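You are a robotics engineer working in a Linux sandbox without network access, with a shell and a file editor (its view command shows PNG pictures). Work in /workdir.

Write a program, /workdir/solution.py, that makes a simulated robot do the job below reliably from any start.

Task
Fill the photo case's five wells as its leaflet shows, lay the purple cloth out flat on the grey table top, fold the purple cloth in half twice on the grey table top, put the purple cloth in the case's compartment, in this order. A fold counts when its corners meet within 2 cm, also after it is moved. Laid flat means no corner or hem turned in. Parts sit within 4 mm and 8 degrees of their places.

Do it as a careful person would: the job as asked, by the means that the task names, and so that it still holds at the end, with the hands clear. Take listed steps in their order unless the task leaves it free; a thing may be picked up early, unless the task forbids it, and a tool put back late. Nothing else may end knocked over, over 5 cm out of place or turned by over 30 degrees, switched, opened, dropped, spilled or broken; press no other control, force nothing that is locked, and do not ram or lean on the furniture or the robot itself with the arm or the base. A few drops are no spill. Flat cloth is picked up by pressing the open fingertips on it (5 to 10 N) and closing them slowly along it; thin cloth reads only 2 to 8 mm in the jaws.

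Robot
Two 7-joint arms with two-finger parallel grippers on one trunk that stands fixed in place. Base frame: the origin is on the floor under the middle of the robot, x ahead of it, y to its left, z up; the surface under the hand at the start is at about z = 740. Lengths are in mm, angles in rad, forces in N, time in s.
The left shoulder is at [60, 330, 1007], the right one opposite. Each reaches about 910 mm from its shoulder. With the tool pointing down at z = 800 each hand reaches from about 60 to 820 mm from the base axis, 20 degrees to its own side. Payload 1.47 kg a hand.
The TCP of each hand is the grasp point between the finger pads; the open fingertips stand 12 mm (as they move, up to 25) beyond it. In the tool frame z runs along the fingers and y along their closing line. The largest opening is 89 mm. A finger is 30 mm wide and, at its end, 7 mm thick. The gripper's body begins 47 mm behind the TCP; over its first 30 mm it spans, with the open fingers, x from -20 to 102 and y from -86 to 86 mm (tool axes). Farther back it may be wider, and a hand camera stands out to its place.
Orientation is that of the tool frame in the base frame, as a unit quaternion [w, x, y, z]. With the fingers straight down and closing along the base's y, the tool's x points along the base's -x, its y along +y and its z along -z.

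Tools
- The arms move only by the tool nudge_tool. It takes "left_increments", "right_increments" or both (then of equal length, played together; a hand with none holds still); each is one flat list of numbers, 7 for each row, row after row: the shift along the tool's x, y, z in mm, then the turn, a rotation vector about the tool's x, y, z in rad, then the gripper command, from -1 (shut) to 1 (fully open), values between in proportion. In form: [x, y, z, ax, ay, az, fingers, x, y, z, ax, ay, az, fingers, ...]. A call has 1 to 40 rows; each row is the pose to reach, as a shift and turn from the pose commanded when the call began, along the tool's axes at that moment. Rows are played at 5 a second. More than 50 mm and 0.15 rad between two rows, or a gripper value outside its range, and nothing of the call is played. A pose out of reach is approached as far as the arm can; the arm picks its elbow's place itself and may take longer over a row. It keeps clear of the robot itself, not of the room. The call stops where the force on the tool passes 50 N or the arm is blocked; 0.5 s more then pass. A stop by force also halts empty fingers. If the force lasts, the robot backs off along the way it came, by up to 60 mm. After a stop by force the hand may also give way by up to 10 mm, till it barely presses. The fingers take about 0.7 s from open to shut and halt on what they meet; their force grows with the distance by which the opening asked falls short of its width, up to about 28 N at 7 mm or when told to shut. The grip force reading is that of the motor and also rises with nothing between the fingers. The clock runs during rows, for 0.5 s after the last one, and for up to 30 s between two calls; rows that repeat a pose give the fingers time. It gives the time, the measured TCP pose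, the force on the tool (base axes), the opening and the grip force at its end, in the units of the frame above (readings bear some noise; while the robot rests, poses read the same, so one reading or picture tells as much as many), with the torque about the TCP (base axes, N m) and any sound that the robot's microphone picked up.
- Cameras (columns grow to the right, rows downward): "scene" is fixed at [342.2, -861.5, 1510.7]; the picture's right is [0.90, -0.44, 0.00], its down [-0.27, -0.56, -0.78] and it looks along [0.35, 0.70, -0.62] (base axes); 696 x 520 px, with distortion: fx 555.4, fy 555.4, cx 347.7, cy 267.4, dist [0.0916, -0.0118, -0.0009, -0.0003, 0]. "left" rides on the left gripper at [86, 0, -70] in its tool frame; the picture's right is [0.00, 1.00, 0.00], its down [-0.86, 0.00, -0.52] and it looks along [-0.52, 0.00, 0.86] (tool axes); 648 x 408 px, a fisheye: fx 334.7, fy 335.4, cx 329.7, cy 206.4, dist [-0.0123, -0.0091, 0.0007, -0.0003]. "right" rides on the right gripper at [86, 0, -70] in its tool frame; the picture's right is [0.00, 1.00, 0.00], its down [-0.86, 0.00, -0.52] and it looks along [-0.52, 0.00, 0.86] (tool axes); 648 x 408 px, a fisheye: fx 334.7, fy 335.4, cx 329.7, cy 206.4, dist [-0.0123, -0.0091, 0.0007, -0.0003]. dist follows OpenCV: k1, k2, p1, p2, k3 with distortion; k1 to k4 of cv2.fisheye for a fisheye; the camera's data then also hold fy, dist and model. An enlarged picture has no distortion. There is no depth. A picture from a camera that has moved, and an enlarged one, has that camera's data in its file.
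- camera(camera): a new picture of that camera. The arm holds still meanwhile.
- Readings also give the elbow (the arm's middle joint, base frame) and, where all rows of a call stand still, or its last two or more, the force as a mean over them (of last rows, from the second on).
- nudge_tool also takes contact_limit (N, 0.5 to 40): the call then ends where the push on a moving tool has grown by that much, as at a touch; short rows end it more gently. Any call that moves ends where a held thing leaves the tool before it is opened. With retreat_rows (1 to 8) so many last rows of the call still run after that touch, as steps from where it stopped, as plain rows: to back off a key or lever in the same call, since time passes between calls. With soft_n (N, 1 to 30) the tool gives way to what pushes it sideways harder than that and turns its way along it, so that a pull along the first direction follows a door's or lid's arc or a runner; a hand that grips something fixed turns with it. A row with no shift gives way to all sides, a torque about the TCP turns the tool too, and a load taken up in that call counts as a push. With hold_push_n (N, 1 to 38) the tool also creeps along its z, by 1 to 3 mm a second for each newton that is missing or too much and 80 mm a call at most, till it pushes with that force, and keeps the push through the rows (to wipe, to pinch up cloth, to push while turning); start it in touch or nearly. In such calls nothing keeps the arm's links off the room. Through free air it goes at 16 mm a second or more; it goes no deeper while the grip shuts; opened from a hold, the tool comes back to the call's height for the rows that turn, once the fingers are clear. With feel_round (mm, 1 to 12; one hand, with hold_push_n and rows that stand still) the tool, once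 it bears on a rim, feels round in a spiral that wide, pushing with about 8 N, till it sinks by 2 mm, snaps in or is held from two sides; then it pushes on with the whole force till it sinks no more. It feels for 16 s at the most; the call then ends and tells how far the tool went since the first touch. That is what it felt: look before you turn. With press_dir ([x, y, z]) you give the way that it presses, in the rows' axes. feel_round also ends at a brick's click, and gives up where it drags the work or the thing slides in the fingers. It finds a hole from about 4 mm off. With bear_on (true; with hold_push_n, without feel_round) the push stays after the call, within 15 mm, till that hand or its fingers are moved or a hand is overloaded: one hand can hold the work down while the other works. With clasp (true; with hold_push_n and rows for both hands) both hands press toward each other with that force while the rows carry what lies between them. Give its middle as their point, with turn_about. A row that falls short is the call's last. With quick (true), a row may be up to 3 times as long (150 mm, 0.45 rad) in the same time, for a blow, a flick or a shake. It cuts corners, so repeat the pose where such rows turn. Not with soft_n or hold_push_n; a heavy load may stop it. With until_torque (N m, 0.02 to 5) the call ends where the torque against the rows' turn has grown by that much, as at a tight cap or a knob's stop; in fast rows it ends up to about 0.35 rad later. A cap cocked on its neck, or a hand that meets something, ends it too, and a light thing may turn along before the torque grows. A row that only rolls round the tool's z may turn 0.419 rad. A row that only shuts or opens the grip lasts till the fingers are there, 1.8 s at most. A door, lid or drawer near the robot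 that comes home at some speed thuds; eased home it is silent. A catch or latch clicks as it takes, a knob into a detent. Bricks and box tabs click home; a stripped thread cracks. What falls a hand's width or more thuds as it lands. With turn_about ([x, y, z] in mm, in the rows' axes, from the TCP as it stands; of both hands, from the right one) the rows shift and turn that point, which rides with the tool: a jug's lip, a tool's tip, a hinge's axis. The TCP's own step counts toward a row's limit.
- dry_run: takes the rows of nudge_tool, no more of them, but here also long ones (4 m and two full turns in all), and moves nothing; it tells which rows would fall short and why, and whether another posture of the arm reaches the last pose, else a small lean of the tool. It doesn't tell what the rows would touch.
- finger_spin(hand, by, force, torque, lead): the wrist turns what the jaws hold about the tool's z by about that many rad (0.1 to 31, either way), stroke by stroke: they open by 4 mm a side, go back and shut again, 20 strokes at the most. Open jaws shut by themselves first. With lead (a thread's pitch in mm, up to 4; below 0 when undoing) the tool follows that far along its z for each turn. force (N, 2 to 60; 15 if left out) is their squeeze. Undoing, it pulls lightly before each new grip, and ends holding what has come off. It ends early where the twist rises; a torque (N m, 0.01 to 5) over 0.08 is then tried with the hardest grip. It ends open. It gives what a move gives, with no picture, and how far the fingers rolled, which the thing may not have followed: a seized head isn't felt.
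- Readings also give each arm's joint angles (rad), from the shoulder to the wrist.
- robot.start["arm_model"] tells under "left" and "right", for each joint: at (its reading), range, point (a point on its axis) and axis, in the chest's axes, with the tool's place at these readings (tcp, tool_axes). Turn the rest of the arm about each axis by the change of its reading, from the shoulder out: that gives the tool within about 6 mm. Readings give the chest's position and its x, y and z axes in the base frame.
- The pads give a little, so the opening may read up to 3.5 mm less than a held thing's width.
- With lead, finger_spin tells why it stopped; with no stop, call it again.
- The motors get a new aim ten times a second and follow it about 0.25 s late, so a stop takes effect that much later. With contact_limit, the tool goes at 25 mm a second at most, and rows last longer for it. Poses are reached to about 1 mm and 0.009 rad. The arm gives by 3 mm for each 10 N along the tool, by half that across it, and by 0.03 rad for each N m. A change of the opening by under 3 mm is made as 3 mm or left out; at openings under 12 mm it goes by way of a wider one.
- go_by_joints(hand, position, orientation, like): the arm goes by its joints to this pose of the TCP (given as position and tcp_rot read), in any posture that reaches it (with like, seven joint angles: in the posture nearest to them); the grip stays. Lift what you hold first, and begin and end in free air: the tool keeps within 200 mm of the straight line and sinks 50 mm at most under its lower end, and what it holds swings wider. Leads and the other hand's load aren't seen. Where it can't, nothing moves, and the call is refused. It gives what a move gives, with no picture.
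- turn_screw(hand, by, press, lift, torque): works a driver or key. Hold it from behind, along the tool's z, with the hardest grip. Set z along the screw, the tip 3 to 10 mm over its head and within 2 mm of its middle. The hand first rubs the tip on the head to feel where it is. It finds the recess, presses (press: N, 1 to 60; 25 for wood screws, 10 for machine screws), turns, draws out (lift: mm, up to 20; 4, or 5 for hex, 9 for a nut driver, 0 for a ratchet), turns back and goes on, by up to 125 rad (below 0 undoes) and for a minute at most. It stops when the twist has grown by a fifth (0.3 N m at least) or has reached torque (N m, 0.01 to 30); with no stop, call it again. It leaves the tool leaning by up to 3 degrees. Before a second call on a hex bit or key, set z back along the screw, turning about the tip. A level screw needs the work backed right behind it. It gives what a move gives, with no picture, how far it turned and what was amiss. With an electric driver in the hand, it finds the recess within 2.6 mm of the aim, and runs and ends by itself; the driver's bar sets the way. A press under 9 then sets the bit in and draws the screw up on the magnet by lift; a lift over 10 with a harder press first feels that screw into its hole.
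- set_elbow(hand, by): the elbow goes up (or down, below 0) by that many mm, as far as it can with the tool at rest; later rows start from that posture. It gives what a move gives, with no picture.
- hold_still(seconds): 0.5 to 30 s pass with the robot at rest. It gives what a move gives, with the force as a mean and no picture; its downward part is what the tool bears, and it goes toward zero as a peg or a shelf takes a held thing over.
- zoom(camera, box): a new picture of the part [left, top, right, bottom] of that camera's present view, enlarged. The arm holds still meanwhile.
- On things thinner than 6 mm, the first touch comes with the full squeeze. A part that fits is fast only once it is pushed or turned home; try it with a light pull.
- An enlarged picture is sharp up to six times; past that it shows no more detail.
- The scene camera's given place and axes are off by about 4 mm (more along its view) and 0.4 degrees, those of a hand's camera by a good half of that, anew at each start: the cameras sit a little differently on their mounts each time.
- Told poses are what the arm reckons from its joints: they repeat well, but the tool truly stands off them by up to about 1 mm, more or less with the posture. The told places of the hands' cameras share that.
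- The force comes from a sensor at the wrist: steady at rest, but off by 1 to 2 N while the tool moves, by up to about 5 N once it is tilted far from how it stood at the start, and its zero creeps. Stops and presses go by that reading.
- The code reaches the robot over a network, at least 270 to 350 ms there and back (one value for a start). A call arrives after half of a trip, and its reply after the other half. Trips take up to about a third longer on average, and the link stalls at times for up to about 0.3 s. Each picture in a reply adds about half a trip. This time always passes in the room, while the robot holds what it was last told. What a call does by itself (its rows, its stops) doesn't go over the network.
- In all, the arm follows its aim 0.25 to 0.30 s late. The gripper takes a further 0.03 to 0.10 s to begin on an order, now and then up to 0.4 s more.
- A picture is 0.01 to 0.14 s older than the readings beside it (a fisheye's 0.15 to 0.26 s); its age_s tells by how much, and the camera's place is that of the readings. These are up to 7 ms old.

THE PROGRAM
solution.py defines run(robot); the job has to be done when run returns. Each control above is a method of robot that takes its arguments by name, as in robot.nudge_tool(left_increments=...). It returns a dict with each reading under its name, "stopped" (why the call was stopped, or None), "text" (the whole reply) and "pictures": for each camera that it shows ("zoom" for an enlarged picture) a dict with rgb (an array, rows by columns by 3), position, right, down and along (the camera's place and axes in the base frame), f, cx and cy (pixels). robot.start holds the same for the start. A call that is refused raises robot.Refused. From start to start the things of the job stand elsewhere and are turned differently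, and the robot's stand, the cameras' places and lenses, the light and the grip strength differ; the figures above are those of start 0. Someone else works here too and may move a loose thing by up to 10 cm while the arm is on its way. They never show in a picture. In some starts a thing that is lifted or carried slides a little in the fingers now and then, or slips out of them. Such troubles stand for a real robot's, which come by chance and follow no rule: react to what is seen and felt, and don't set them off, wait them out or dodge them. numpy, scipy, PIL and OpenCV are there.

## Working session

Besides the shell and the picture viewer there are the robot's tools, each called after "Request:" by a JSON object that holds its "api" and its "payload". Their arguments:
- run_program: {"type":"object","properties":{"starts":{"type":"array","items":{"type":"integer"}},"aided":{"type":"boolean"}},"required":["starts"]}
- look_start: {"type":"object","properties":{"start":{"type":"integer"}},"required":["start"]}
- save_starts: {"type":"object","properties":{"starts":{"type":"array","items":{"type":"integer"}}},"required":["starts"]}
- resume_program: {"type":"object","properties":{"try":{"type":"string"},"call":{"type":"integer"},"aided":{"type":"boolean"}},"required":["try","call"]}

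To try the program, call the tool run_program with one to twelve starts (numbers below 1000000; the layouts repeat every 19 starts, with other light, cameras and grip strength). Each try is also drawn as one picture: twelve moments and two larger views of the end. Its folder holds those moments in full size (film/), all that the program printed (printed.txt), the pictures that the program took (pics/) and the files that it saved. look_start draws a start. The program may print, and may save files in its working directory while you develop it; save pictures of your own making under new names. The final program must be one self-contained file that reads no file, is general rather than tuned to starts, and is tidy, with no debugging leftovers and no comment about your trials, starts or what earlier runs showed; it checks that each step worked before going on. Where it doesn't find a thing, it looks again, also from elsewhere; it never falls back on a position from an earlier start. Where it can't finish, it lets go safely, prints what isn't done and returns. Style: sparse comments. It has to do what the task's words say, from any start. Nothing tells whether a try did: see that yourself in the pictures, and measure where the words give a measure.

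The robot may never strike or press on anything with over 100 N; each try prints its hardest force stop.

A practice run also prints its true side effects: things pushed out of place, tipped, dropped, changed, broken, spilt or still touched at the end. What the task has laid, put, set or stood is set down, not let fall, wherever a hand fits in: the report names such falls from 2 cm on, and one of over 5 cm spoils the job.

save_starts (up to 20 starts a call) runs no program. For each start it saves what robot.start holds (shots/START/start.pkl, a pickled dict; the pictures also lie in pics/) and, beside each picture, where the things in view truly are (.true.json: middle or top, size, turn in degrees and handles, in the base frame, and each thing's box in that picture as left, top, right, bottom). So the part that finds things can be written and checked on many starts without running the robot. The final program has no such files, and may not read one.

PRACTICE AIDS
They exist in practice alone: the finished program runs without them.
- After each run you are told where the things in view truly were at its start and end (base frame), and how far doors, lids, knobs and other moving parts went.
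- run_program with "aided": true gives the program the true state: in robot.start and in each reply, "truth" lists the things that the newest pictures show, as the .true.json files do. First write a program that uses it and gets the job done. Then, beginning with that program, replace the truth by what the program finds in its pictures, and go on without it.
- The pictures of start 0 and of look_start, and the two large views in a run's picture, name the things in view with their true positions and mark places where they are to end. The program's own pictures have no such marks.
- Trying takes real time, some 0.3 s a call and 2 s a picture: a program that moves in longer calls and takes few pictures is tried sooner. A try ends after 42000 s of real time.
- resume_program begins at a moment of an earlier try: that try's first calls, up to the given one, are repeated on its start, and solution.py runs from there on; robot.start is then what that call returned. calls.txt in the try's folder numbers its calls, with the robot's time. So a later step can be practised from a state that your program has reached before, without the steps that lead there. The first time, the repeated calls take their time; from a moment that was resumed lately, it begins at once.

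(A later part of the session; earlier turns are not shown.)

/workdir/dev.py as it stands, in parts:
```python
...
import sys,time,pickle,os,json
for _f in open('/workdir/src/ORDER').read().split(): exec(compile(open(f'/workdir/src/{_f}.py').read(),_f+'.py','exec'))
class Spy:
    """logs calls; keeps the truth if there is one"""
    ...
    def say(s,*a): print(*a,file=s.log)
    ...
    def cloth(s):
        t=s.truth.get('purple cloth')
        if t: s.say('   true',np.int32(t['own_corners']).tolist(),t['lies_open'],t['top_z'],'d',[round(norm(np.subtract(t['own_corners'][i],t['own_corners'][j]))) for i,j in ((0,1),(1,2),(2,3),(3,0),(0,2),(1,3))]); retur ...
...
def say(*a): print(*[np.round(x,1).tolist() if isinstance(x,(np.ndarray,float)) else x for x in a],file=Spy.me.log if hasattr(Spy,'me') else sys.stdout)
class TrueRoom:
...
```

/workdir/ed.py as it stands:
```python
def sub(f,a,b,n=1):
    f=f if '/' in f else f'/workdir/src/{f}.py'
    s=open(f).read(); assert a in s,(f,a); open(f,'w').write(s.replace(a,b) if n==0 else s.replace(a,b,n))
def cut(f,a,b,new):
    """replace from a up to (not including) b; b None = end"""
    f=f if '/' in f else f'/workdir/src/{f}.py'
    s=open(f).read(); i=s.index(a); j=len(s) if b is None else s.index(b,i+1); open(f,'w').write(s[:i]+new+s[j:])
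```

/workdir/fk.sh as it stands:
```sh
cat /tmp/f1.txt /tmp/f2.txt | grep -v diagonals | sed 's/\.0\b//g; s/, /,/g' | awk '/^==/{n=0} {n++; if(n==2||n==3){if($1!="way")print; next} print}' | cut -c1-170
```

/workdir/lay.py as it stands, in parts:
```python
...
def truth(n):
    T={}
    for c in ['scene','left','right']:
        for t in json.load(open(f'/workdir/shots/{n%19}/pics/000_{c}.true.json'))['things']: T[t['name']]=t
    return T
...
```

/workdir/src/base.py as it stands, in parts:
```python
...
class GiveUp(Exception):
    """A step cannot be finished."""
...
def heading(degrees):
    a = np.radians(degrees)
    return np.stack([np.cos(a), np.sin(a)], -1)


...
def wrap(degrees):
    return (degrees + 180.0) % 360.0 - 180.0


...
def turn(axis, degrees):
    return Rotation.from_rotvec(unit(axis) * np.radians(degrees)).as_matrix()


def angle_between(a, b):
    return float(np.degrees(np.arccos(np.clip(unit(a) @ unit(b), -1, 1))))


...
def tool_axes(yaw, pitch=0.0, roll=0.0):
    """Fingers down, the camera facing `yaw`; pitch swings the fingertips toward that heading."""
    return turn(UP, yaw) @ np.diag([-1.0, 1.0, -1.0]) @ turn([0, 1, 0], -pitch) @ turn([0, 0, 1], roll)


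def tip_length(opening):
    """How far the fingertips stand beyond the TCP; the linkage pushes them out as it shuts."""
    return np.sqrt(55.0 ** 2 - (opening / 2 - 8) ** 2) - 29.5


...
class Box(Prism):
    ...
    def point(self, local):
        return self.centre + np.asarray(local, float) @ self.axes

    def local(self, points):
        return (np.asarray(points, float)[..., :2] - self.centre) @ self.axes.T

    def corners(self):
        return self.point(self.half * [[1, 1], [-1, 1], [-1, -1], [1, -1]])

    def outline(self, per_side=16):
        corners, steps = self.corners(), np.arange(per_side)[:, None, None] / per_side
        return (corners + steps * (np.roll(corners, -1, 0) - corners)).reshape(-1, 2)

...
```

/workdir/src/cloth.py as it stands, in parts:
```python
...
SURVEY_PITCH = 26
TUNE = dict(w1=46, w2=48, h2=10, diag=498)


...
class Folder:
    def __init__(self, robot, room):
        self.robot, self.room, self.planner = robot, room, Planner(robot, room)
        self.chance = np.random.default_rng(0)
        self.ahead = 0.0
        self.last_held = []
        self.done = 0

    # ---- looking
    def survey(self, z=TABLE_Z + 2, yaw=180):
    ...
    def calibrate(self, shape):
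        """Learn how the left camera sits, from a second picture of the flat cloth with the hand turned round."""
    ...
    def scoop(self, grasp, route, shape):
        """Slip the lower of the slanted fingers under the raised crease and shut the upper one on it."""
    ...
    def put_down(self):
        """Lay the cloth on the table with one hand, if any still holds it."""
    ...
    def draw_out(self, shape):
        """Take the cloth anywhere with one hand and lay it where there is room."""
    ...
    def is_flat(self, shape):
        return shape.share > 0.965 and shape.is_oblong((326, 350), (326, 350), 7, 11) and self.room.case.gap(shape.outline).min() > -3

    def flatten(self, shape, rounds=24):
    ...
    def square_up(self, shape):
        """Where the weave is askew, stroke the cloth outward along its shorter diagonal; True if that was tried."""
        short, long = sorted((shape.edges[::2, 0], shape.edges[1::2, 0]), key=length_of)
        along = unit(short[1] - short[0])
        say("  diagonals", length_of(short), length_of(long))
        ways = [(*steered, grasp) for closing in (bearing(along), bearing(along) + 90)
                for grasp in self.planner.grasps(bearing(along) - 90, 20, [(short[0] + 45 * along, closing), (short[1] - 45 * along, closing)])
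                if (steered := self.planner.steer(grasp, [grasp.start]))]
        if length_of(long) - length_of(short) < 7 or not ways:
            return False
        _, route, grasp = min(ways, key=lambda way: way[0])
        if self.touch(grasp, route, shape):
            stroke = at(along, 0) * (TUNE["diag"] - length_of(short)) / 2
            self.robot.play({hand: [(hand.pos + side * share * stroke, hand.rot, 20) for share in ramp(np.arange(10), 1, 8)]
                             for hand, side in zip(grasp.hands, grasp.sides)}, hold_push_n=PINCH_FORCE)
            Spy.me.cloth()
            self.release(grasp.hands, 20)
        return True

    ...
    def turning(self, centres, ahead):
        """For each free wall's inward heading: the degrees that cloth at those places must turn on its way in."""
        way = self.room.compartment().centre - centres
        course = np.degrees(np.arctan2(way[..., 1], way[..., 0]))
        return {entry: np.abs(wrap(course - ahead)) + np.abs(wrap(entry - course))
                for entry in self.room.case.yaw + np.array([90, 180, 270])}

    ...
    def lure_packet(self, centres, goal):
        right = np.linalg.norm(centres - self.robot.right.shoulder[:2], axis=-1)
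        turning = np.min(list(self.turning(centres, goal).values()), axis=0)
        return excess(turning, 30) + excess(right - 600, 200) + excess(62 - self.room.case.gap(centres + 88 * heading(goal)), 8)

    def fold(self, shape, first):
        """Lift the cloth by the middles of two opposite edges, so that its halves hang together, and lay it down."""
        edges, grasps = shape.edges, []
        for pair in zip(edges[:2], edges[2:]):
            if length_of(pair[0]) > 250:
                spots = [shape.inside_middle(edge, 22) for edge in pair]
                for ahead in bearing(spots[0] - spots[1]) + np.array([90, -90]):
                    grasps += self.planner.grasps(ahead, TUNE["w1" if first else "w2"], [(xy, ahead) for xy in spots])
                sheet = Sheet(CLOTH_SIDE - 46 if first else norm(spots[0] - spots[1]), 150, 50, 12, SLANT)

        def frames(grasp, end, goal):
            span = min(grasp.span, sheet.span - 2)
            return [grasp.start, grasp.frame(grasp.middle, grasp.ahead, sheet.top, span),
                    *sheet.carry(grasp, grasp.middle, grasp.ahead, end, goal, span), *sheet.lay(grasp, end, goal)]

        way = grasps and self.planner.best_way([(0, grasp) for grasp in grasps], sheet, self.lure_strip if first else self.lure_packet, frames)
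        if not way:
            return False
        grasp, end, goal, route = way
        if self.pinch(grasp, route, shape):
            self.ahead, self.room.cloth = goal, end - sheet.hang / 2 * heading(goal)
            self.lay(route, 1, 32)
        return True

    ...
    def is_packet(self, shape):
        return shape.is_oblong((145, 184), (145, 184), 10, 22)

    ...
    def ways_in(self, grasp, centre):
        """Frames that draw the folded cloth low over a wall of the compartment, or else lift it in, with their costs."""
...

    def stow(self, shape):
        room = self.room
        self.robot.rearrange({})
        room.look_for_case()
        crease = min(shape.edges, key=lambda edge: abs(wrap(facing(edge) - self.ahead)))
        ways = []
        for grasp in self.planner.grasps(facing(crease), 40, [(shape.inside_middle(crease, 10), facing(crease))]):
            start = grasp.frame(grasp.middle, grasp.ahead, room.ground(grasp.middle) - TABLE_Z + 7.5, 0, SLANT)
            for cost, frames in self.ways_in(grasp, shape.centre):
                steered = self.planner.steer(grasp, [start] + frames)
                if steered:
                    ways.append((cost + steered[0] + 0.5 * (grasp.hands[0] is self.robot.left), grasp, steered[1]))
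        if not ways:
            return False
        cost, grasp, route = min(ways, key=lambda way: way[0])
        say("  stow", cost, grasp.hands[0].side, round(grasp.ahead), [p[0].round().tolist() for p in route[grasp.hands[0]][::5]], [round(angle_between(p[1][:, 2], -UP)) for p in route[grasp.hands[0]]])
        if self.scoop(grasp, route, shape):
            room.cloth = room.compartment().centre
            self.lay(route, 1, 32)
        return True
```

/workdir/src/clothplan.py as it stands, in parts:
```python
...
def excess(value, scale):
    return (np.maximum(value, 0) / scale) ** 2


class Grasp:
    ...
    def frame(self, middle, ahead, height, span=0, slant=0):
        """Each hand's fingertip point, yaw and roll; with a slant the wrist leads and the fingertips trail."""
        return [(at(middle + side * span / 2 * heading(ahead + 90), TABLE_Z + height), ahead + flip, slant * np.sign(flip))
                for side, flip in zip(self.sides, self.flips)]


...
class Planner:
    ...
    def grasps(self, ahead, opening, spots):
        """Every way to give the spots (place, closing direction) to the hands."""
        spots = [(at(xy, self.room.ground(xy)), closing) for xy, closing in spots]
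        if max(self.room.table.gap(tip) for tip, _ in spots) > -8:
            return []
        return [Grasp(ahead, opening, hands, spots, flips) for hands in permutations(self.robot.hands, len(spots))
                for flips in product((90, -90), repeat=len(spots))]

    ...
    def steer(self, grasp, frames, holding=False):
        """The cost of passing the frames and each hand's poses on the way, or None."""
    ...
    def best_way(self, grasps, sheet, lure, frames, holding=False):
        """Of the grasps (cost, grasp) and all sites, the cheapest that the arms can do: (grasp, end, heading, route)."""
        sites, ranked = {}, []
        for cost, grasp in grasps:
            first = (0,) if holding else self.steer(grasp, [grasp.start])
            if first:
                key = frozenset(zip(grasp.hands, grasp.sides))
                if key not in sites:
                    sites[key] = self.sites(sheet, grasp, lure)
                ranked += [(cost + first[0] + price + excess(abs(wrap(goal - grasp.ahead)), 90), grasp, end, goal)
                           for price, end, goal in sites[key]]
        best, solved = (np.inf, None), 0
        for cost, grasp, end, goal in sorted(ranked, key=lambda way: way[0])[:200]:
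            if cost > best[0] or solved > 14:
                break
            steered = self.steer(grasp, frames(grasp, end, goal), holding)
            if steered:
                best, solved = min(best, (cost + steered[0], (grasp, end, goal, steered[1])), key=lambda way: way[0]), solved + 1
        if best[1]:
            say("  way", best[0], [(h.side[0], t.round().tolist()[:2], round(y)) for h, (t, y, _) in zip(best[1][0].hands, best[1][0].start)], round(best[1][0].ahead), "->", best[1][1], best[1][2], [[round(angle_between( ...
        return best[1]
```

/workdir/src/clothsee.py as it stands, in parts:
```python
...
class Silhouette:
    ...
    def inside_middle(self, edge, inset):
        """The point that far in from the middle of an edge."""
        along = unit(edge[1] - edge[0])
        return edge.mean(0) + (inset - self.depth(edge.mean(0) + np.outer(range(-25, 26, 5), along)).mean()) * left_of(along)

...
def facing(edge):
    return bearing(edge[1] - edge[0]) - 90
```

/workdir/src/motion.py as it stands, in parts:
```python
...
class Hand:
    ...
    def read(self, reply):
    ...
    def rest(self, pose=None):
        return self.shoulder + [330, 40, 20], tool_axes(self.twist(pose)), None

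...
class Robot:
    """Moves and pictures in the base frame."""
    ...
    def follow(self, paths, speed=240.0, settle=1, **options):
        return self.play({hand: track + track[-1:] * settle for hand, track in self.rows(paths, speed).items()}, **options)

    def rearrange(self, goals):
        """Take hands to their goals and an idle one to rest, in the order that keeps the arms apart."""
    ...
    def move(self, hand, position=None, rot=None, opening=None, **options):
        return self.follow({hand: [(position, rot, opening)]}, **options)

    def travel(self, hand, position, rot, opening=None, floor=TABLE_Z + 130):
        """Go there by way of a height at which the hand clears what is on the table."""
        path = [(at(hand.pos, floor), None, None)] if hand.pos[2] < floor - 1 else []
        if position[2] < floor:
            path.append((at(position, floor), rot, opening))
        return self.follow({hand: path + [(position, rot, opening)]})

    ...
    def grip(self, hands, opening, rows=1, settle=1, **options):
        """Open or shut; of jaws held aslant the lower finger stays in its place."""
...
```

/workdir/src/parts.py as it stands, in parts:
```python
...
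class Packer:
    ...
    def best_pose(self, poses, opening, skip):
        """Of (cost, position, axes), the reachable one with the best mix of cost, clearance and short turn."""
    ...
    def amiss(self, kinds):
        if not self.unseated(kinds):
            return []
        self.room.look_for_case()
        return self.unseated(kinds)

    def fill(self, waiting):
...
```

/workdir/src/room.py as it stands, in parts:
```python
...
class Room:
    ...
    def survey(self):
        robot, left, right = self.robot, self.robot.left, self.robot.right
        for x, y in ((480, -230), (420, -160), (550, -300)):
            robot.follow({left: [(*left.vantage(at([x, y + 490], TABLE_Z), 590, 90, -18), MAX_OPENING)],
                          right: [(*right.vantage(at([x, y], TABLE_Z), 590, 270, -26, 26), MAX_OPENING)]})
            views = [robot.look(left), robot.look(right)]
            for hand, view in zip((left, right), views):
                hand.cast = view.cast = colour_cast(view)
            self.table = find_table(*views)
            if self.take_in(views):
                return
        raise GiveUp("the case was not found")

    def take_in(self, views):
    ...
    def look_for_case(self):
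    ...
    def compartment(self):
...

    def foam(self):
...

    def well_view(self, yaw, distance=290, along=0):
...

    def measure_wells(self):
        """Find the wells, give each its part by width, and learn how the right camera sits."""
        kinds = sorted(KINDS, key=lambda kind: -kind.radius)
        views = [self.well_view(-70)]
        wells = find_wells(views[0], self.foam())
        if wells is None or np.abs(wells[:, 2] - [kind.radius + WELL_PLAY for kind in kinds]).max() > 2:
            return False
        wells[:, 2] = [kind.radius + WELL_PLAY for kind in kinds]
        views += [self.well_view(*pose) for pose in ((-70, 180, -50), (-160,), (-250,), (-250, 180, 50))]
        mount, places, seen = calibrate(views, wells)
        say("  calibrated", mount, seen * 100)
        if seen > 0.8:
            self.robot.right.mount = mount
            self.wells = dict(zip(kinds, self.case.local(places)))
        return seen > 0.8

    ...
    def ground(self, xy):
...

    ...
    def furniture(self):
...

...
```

```bash
cd /workdir; cat lay.py | head -40; python3 - <<'E'
exec(open("/workdir/lay.py").read().split("if _"+"_name")[0])
for n in (3,5,7,16):
    T=truth(n)
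    print(n,{k[:9]:(np.round(t.get('centre',t.get('top'))[:2]).tolist(),round(t.get('yaw',0)),t.get('size')) for k,t in T.items() if any(w in k for w in ('case','table','board','leaflet'))})
E
```

```text
exec(open('dev.py').read())
def truth(n):
    T={}
    for c in ['scene','left','right']:
        for t in json.load(open(f'/workdir/shots/{n%19}/pics/000_{c}.true.json'))['things']: T[t['name']]=t
    return T
if __name__=='__main__':
    ims=[]
    for n in range(19):
        T=truth(n); im=np.full((300,340,3),255,np.uint8)
        P=lambda p:np.int32(np.stack([(560-np.array(p)[...,1])/3.8,(1100-np.array(p)[...,0])/3.8],-1))
        if n==0: print({k:{a:b for a,b in v.items() if a in('size','yaw','centre','top')} for k,v in T.items()})
        tb=Box(T['grey table top']['top'],0,797,920); c=T['orange photo case']; cs=Box(c['centre'],c['yaw']+90,336,216)
        cv2.polylines(im,[P(tb.corners())],True,(0,0,0)); cv2.polylines(im,[P(cs.corners())],True,(0,128,255),2)
        for k,t in T.items():
            if 'compartment' in k: cv2.circle(im,tuple(P(t.get('centre') or t['top'])),10,(0,128,255),-1)
            elif k in [q.name for q in KINDS]: cv2.circle(im,tuple(P(t['centre'])),4,(255,0,0),-1)
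            elif 'leaflet' in k: cv2.polylines(im,[P(Box(t['centre'],t['yaw'],*t['size'][:2]).corners())],True,(0,160,0))
            elif 'cloth' in k:
                for p in t['own_corners']: cv2.circle(im,tuple(P(p)),3,(200,0,160),-1)
        for s in (330,-330):
            cv2.circle(im,tuple(P([60,s])),5,(0,0,255),-1); cv2.circle(im,tuple(P([60,s])),int(706/3.8),(150,150,255),1); cv2.circle(im,tuple(P([60,s])),int(230/3.8),(150,150,255),1)
        cv2.putText(im,str(n),(3,15),0,.5,(0,0,255),1); ims.append(im)
    ims.append(ims[0]*0)
    cv2.imwrite('v/a.png',np.vstack([np.hstack(ims[i:i+5]) for i in range(0,20,5)]))
3 {'orange ph': ([478.0, -64.0], -26, [216.0, 336.0, 26.0]), 'grey tabl': ([599.0, -10.0], 90, [910.0, 787.0]), "case's co": ([503.0, -13.0], -26, [208.0, 216.0]), 'narrow pl': ([405.0, -375.0], -90, [80.0, 320.0, 9.0]), 'photo kit': ([831.0, -189.0], -84, [420.0, 193.0, 265.0])}
5 {'orange ph': ([382.0, -108.0], 10, [216.0, 336.0, 26.0]), 'grey tabl': ([599.0, -10.0], 90, [910.0, 787.0]), "case's co": ([372.0, -53.0], 10, [208.0, 216.0]), 'narrow pl': ([409.0, -372.0], -89, [80.0, 320.0, 9.0]), 'photo kit': ([811.0, -215.0], -98, [420.0, 193.0, 265.0])}
7 {'orange ph': ([445.0, -109.0], -45, [216.0, 336.0, 26.0]), 'grey tabl': ([599.0, -10.0], 90, [910.0, 787.0]), "case's co": ([485.0, -70.0], -45, [208.0, 216.0]), 'narrow pl': ([405.0, -375.0], -90, [80.0, 320.0, 9.0])}
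16 {'orange ph': ([555.0, -127.0], -6, [216.0, 336.0, 26.0]), 'grey tabl': ([649.0, -10.0], 90, [910.0, 787.0]), "case's co": ([561.0, -72.0], -6, [208.0, 216.0]), 'narrow pl': ([455.0, -384.0], -95, [80.0, 320.0, 9.0])}
```

```bash
cd /workdir; python3 - <<'E'
from ed import *
cut('cloth','    def stow(self, shape):',None,'''    def stow(self, shape):
        room = self.room
        self.robot.rearrange({})
        room.look_for_case()
        crease = min(shape.edges, key=lambda edge: abs(wrap(facing(edge) - self.ahead)))
        ways = []
        for grasp in self.planner.grasps(facing(crease), 40, [(shape.inside_middle(crease, 10), facing(crease))]):
            slant = SLANT if room.case.gap(grasp.middle + 10 * heading(grasp.ahead)) > 90 else 32
            start = grasp.frame(grasp.middle, grasp.ahead, room.ground(grasp.middle) - TABLE_Z + 7.5, 0, slant)
            for cost, frames in self.ways_in(grasp, shape.centre):
                steered = self.planner.steer(grasp, [start] + frames)
                if steered:
                    ways.append((cost + steered[0] + 0.5 * (grasp.hands[0] is self.robot.left), grasp, steered[1]))
        if not ways:
            return False
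        cost, grasp, route = min(ways, key=lambda way: way[0])
        say("  stow", cost, grasp.hands[0].side, round(grasp.ahead), [p[0].round().tolist() for p in route[grasp.hands[0]][::5]], [round(angle_between(p[1][:, 2], -UP)) for p in route[grasp.hands[0]]])
        if self.scoop(grasp, route, shape):
            room.cloth = room.compartment().centre
            self.lay(route, 1, 32)
        return True

    def is_stowed(self, shape):
        self.robot.rearrange({})
        self.room.look_for_case()
        say("  inside", self.room.compartment().gap(shape.outline).max())
        return self.room.compartment().gap(shape.outline).max() < 3 and self.is_packet(shape)
''')
sub('cloth','excess(62 - self.room.case.gap(centres + 88 * heading(goal)), 8)','excess(62 - nose, 8) + excess(100 - nose, 50)')
sub('cloth','''        turning = np.min(list(self.turning(centres, goal).values()), axis=0)
''','''        turning = np.min(list(self.turning(centres, goal).values()), axis=0)
        nose = self.room.case.gap(centres + 88 * heading(goal))
''')
sub('cloth','''        self.done = 0
''','')
sub('cloth','TUNE = dict(w1=46, w2=48, h2=10, diag=498)\n','TRUE_DIAGONAL = 498.0\n')
sub('cloth','TUNE["diag"]','STROKED_DIAGONAL')
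sub('cloth','TRUE_DIAGONAL','STROKED_DIAGONAL')
sub('cloth','TUNE["w1" if first else "w2"]','46 if first else 48')
sub('room','''            if self.take_in(views):
                return
        raise GiveUp("the case was not found")''','''            if self.take_in(views) and self.heap:
                return
        raise GiveUp("the case or the cloth was not found")''')
sub('room','''    def measure_wells(self):''','''    def measure_wells(self, first_yaw):''')
sub('room','views = [self.well_view(-70)]','views = [self.well_view(first_yaw)]')
open('src/parts.py','a').write('''
    def make_room(self):
        """Slide the case aside a little if the cloth would not fit between it and the table's left edge."""
        robot, hand, room, case = self.robot, self.hand, self.room, self.room.case

        def spare(box):
            return room.table.corners()[:, 1].max() - box.corners()[:, 1].max() - CLOTH_SIDE

        places = [Box(case.centre - [0, shift], case.yaw + swing, *CASE_SIZE) for shift in (10, 25, 40) for swing in range(-20, 21, 5)]
        places = [box for box in places if all(thing.gap(box.outline()).min() > 10 for thing in room.furniture()[1:])]
        pose = self.best_pose([(0, at(case.point([along, 106 * side]), CASE_FLOOR + 5 + tip_length(0)), tool_axes(case.yaw + flip))
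                               for along, side, flip in product((-20, 10), (1, -1), (0, 180))], 36, None)
        if spare(case) > 18 or not places or pose is None or pose[3] < 2:
            return
        goal, (_, position, rot, _) = max(places, key=spare), pose
        say("  make room", spare(case), spare(goal), goal.centre, goal.yaw)
        robot.travel(hand, position + 30 * UP, rot, 36)
        if robot.move(hand, position, speed=25, contact_limit=5):
            robot.grip([hand], 0, rows=4, settle=2)
            robot.move(hand, at(goal.point(case.local(position)), position[2]), turn(UP, goal.yaw - case.yaw) @ rot, speed=20, contact_limit=20)
            robot.grip([hand], 36, rows=2)
        robot.move(hand, hand.pos + 70 * UP, speed=150)
        room.look_for_case()
''')
open('src/main.py','w').write('''

# ---------------------------------------------------------------- the job

STEPS = ["fill the wells", "lay the cloth flat", "fold the cloth", "fold the cloth again", "put the cloth in the compartment"]
CLOTH_TRIES = 4


class Job:
    def __init__(self, api):
        self.robot = Robot(api)
        self.room = Room(self.robot)
        self.packer, self.folder = Packer(self.robot, self.room), Folder(self.robot, self.room)
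        self.done = 0

    def uncover_wells(self):
        robot, room = self.robot, self.room
        for yaw in (-70, -110, -70, -200, -290):
            robot.follow({robot.left: [robot.left.rest()]})
            if room.measure_wells(yaw):
                return
            if room.heap.gap(room.foam().outline()).min() < 0:
                self.folder.draw_out(self.folder.survey())
            robot.rearrange({})
            room.survey()
        raise GiveUp("the wells were not found")

    def lay_flat(self, shape):
        folder = self.folder
        if not folder.is_flat(shape):
            shape = folder.flatten(shape)
        if not self.robot.left.mount.any():
            shape = folder.calibrate(shape)
        if folder.square_up(shape):
            shape = folder.survey()
        return shape if folder.is_flat(shape) else folder.flatten(shape)

    def fold_and_stow(self, shape):
        """Go on from the flat cloth for as long as each step is seen to have worked, or to have changed nothing."""
        folder = self.folder
        looks = {2: folder.is_flat, 3: folder.is_strip, 4: folder.is_packet, 5: folder.is_stowed}
        self.done = 2
        for _ in range(8):
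            say("PHASE", STEPS[self.done])
            if not (folder.stow(shape) if self.done == 4 else folder.fold(shape, self.done == 2)):
                break
            shape = folder.survey(TABLE_Z + 4.5 * self.done - 4)
            if looks[self.done + 1](shape):
                self.done += 1
            elif not looks[self.done](shape) or self.room.case.gap(shape.outline).min() < -3:
                break
            if self.done == len(STEPS):
                return shape
        self.done = 1
        return shape

    def work(self):
        robot, packer, folder = self.robot, self.packer, self.folder
        self.room.survey()
        self.uncover_wells()
        packer.fill(KINDS)
        self.done = 1
        say("PHASE", STEPS[self.done])
        packer.make_room()
        shape = self.fold_and_stow(self.lay_flat(folder.survey()))
        for _ in range(CLOTH_TRIES - 1):
            if self.done < len(STEPS):
                say("PHASE again")
                folder.draw_out(shape)
                shape = self.fold_and_stow(self.lay_flat(folder.survey()))
        if self.done < len(STEPS):
            raise GiveUp("the cloth would not fold neatly")
        say("PHASE check")
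        robot.rearrange({})
        packer.fill(packer.amiss(KINDS))

    def withdraw(self):
        """Set down whatever is still held and take the hands clear."""
        robot = self.robot
        if any(map(holds_cloth, robot.hands)):
            self.folder.put_down()
        for hand in robot.hands:
            if hand.width > hand.opening + 3:
                robot.move(hand, at(hand.pos, TABLE_Z + 25), speed=25, contact_limit=3)
                robot.grip([hand], hand.width + 14, rows=3)
                robot.move(hand, hand.pos + 100 * UP, speed=120)
        robot.rearrange({})


def run(robot):
    robot = Spy(robot)  # dev
    job = Job(robot)
    try:
        job.work()
        print("Done: the wells are filled and the cloth lies folded in the compartment.")
    except (GiveUp, robot.Refused) as trouble:
        print(f"Stopped: {trouble}. Not done: {', '.join(STEPS[job.done:] or STEPS[:1])}.")
        say("STOPPED", trouble)
    except Exception:  # dev
        say(__import__("traceback").format_exc())
    with suppress(GiveUp, robot.Refused):
        job.withdraw()
    say("END", job.done, Spy.me.state["t"])
''')
open('src/ORDER','w').write('base motion roomsee partsee room parts clothsee clothplan cloth main\n')
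open('build.py','w').write('''"""build.py [dev]: dev = thin loader of a frozen copy with logging; else the final file"""
import sys,re,time
src=''.join(open(f'/workdir/src/{f}.py').read() for f in open('/workdir/src/ORDER').read().split())
if sys.argv[1:]:
    spy=open('/workdir/dev.py').read(); spy=spy[spy.index('class Spy'):]
    out=src+'\\nimport sys,time,pickle,os,json\\n'+spy
    for f in sys.argv[2:]: out+=open(f).read()
else:
    lines=[l for l in src.split('\\n') if not re.match(r'\\s*(say\\(|Spy\\.me)',l) and not l.endswith('# dev')]
    out='\\n'.join(lines)
compile(out,'solution.py','exec'); open('/workdir/solution.py','w').write(out); print(len(out.split('\\n')),'lines')
''')
sub('clothplan','        if best[1]:\n','        if best[1]:  # dev\n')
E
python3 build.py && python3 -c "import solution"; python3 build.py dev
(python3 fake.py 2 10 11 >/tmp/f1.txt 2>&1 &); python3 fake.py 13 14 18 >/tmp/f2.txt 2>&1; sleep 5; sh fk.sh
```

```text
1938 lines
2032 lines
== layout 2 comp [ 535. -250.] 9
  way 0.7 [('r',[467,-25],75),('l',[544,262],75)] -15 -> [560,75] 0 [[0,0,0,0,14,30,30],[0,0,0,0,14,30,40]]
  way 2.6 [('l',[428,75],360),('r',[552,75],180)] 270 -> [485,-35] 270 [[10,10,10,10,12,24,41],[10,10,10,10,16,24,36]]
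  stow 0.1 right -90 [[485,-54,767],[523,-193,827],[549,-336,781]] [40,40,40,40,40,40,40,40,40,40,40]
  23.7s
== layout 10 comp [588. -97.] 93
  way 1 [('r',[455,62],-90),('l',[455,358],90)] 0 -> [515,210] 0 [[0,0,0,0,14,30,32],[0,0,0,0,14,30,40]]
  way 4.3 [('r',[383,210],180),('l',[507,210],180)] 270 -> [530,115] 285 [[10,10,10,10,21,24,41],[20,20,20,20,22,34,24]]
  stow 3.7 left -75 [[535,96,767],[576,-37,832],[583,-168,791]] [40,40,41,36,34,34,35,35,35,19,21]
  30.3s
== layout 11 comp [ 544. -153.] 22
  way 0.7 [('r',[515,11],105),('l',[438,298],105)] 15 -> [515,170] 0 [[0,0,0,0,14,30,30],[0,0,0,0,14,30,40]]
  way 2.6 [('l',[383,170],360),('r',[507,170],180)] 270 -> [425,80] 285 [[0,0,10,10,12,24,24],[10,10,10,10,16,36,41]]
  stow 0.1 right -75 [[430,61,767],[511,-82,829],[577,-234,781]] [40,40,40,40,40,40,40,40,40,40,40]
  30.5s
== layout 13 comp [ 493. -184.] -4
  way 0.5 [('r',[416,51],-120),('l',[564,309],-120)] -30 -> [515,150] 345 [[0,0,0,0,14,30,40],[0,0,0,0,14,30,40]]
  way 3.8 [('l',[508,152],-195),('r',[387,184],-195)] -105 -> [500,35] 270 [[10,10,10,10,12,24,24],[20,20,20,20,22,41,49]]
  stow 0 right -90 [[500,16,767],[497,-127,827],[487,-271,781]] [40,40,40,40,40,40,40,40,40,40,40]
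  31.2s
== layout 14 comp [ 472. -239.] -1
  way 0.8 [('r',[379,31],-135),('l',[589,241],-135)] -225 -> [410,180] 150 [[0,0,0,0,14,30,40],[0,0,0,0,14,32,32]]
  way 3.2 [('r',[525,114],-210),('l',[416,176],-210)] -120 -> [470,-20] 270 [[20,20,20,20,20,26,41,44],[0,0,10,10,10,12,24,40]]
  stow 0 right -90 [[470,-39,767],[473,-182,827],[470,-326,781]] [40,40,40,40,40,40,40,40,40,40,40]
  37.0s
== layout 18 comp [ 615. -196.] 9
  way 1.2 [('r',[542,20],-105),('l',[619,307],-285)] -195 -> [440,115] 180 [[0,0,0,0,14,30,40],[0,0,0,0,14,24,34]]
  way 4.1 [('r',[448,114],180),('l',[572,114],180)] 270 -> [545,60] 285 [[10,10,10,10,12,24,40],[20,20,20,20,22,19,19]]
  stow 0 right -75 [[550,41,767],[601,-117,829],[629,-282,781]] [40,40,40,40,40,40,40,40,40,40,40]
  23.1s
```

```bash
cd /workdir; cat > v/x_cloth.py <<'E'

def _work(self):
    x=Spy.me; room=self.room; folder=self.folder
    if x.start.get('t')==0: room.survey()
    else:
        T=TrueRoom(x); room.table,room.case=T.table,T.case; room.cloth=x.cloth()[:,:2].mean(0)
    self.done=1
    self.packer.make_room()
    self.fold_and_stow(self.lay_flat(folder.survey()))
Job.work=_work
E
python3 build.py dev v/x_cloth.py
```

```text
2042 lines
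```

Request:
{"api": "resume_program", "payload": {"try": "029_start13", "call": 32, "aided": true}}

```text
start 13: the program ran to its end; ended at 264 s after 64 calls; force stops 0; side effects: none; picture: runs/040_start13/film.png
truly, at the start (base frame, mm): orange photo case middle [437.0, -180.0, 753.0], turned -95.0 degrees; puck light middle [522.0, -393.0, 765.0], turned -111.0 degrees; macro lens middle [273.0, -375.0, 768.0], turned -90.0 degrees; ball head middle [337.0, -375.0, 777.0], turned -90.0 degrees; putty pot middle [448.0, -403.0, 767.0], turned -139.0 degrees; lens spray middle [362.0, -307.0, 762.0], turned -140.0 degrees; purple cloth middle [389.0, 92.0, 757.0], its own corners [[389.0, 211.0, 741.0], [443.0, 95.0, 741.0], [311.0, -6.0, 789.0], [334.0, 15.0, 753.0]], 22% lying open; grey table top top [599.0, -10.0, 740.0], turned 90.0 degrees; case's compartment top [493.0, -184.0, 745.0], turned -95.0 degrees; narrow plywood board middle [405.0, -375.0, 744.0], turned -90.0 degrees
truly, at the end (base frame, mm): orange photo case middle [437.0, -180.0, 753.0], turned -95.0 degrees; puck light middle [522.0, -393.0, 765.0], turned -111.0 degrees; macro lens middle [273.0, -375.0, 768.0], turned -90.0 degrees; ball head middle [337.0, -375.0, 777.0], turned -90.0 degrees; putty pot middle [448.0, -403.0, 767.0], turned -139.0 degrees; lens spray middle [362.0, -307.0, 763.0], turned -140.0 degrees; purple cloth middle [484.0, -180.0, 748.0], its own corners [[409.0, -89.0, 748.0], [408.0, -95.0, 748.0], [409.0, -91.0, 746.0], [416.0, -92.0, 747.0]], 26% lying open; grey table top top [599.0, -10.0, 740.0], turned 90.0 degrees; case's compartment top [493.0, -184.0, 745.0], turned -95.0 degrees; narrow plywood board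 middle [405.0, -375.0, 744.0], turned -90.0 degrees; cross coupler middle [545.0, -535.0, 753.0], turned -45.0 degrees; nylon spacer middle [640.0, -530.0, 758.0], turned -90.0 degrees
Done: the wells are filled and the cloth lies folded in the compartment.
```

```bash
cd /workdir; ./ll 1; python3 build.py dev
```

```text
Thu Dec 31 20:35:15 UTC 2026
== runs/040_start13
   true [[631,298,741],[304,370,741],[212,44,741],[542,-26,741]] 0.97 748 d [335,339,337,336,490,462]
survey [424,172] 98.9 [([544,-25],0),([631,297],0),([311,375],0.1),([217,44],0)] [339,331,337,344]
   true [[631,298,741],[304,370,741],[212,44,741],[542,-26,741]] 0.97 748 d [335,339,337,336,490,462]
  oblong [331.4,337.1,338.8,343.6] 2.1969 3 -4.9968996
survey [421.8,171.9] 98.7 [([542,-25],0),([628,297],0),([309,375],0.3),([215,44],0)] [339,331,337,344]
   true [[631,298,741],[304,370,741],[212,44,741],[542,-26,741]] 0.97 748 d [335,339,337,336,490,462]
  left mount [-1,-0.1,-0.5]
  diagonals 463.8 490.1
   true [[627,299,741],[295,384,741],[220,51,741],[550,-35,741]] 0.98 747 d [343,341,341,343,477,490]
survey [425.9,169.4] 98.3 [([551,-38],0),([625,294],0),([302,382],0.2),([225,48],0)] [340,337,333,334]
   true [[626,294,741],[302,376,741],[222,47,741],[549,-39,741]] 0.97 747 d [334,339,338,342,474,483]
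  oblong [333.2,333.9,337.3,340] 3 4.1969 -4.9968996
PHASE fold the cloth
  way 0.7 [('r',[394,28],-103),('l',[457,311],-103)] -13 -> [560,120] 345 
  pinched [2,2]
   true [[613,301,741],[321,371,741],[244,34,741],[533,-35,741]] 0.88 761 d [300,346,297,345,455,458]
   true [[436,329,741],[428,328,741],[344,-5,741],[351,-2,741]] 0.46 792 d [8,343,8,342,346,339]
survey [492.7,137.7] 49.9 [([527,-49],0.8),([620,280],0),([458,327],0.1),([371,-8],0)] [170,340,166,344]
   true [[460,324,741],[456,323,741],[368,-11,741],[372,-7,741]] 0.5 758 d [4,345,6,342,347,341]
  oblong [166.1,170.2,339.5,343.5] 4 5 -16.584497
PHASE fold the cloth again
  way 3.7 [('l',[552,120],-196),('r',[432,155],-196)] -106 -> [500,30] 270 
  pinched [6,4]
   true [[455,308,741],[453,307,741],[375,9,741],[379,11,741]] 0.45 761 d [2,308,4,307,310,305]
   true [[413,214,741],[411,207,741],[410,196,741],[419,201,741]] 0.24 793 d [7,11,10,14,18,10]
survey [498.9,101.1] 25.2 [([415,15],0),([585,17],0),([576,186],0.2),([414,188],0)] [171,172,171,167]
   true [[415,189,741],[414,182,742],[415,179,741],[423,184,741]] 0.27 775 d [7,3,9,9,10,9]
  oblong [166.7,170.6,171.1,171.8] 3 3 -7.5906997
PHASE put the cloth in the compartment
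  stow 0 right -89 [[501,9,767],[492,-129,827],[480,-272,781]] [40,40,40,40,40,40,40,40,40,40,40]
  scooped 3.2
   true [[405,-73,753],[404,-79,752],[405,-74,746],[412,-75,751]] 0.24 787 d [6,8,9,8,7,9]
survey [484.8,-182.1] 25.6 [([561,-275],0),([580,-104],0.2),([407,-89],0),([393,-261],0)] [167,172,173,172]
   true [[409,-89,748],[408,-95,748],[409,-91,746],[416,-92,747]] 0.26 771 d [6,5,7,8,3,9]
  inside -14.6
  oblong [167.2,171.8,172.4,173.5] 2 2 -6.1969
END 5 263.7
2
2032 lines
```

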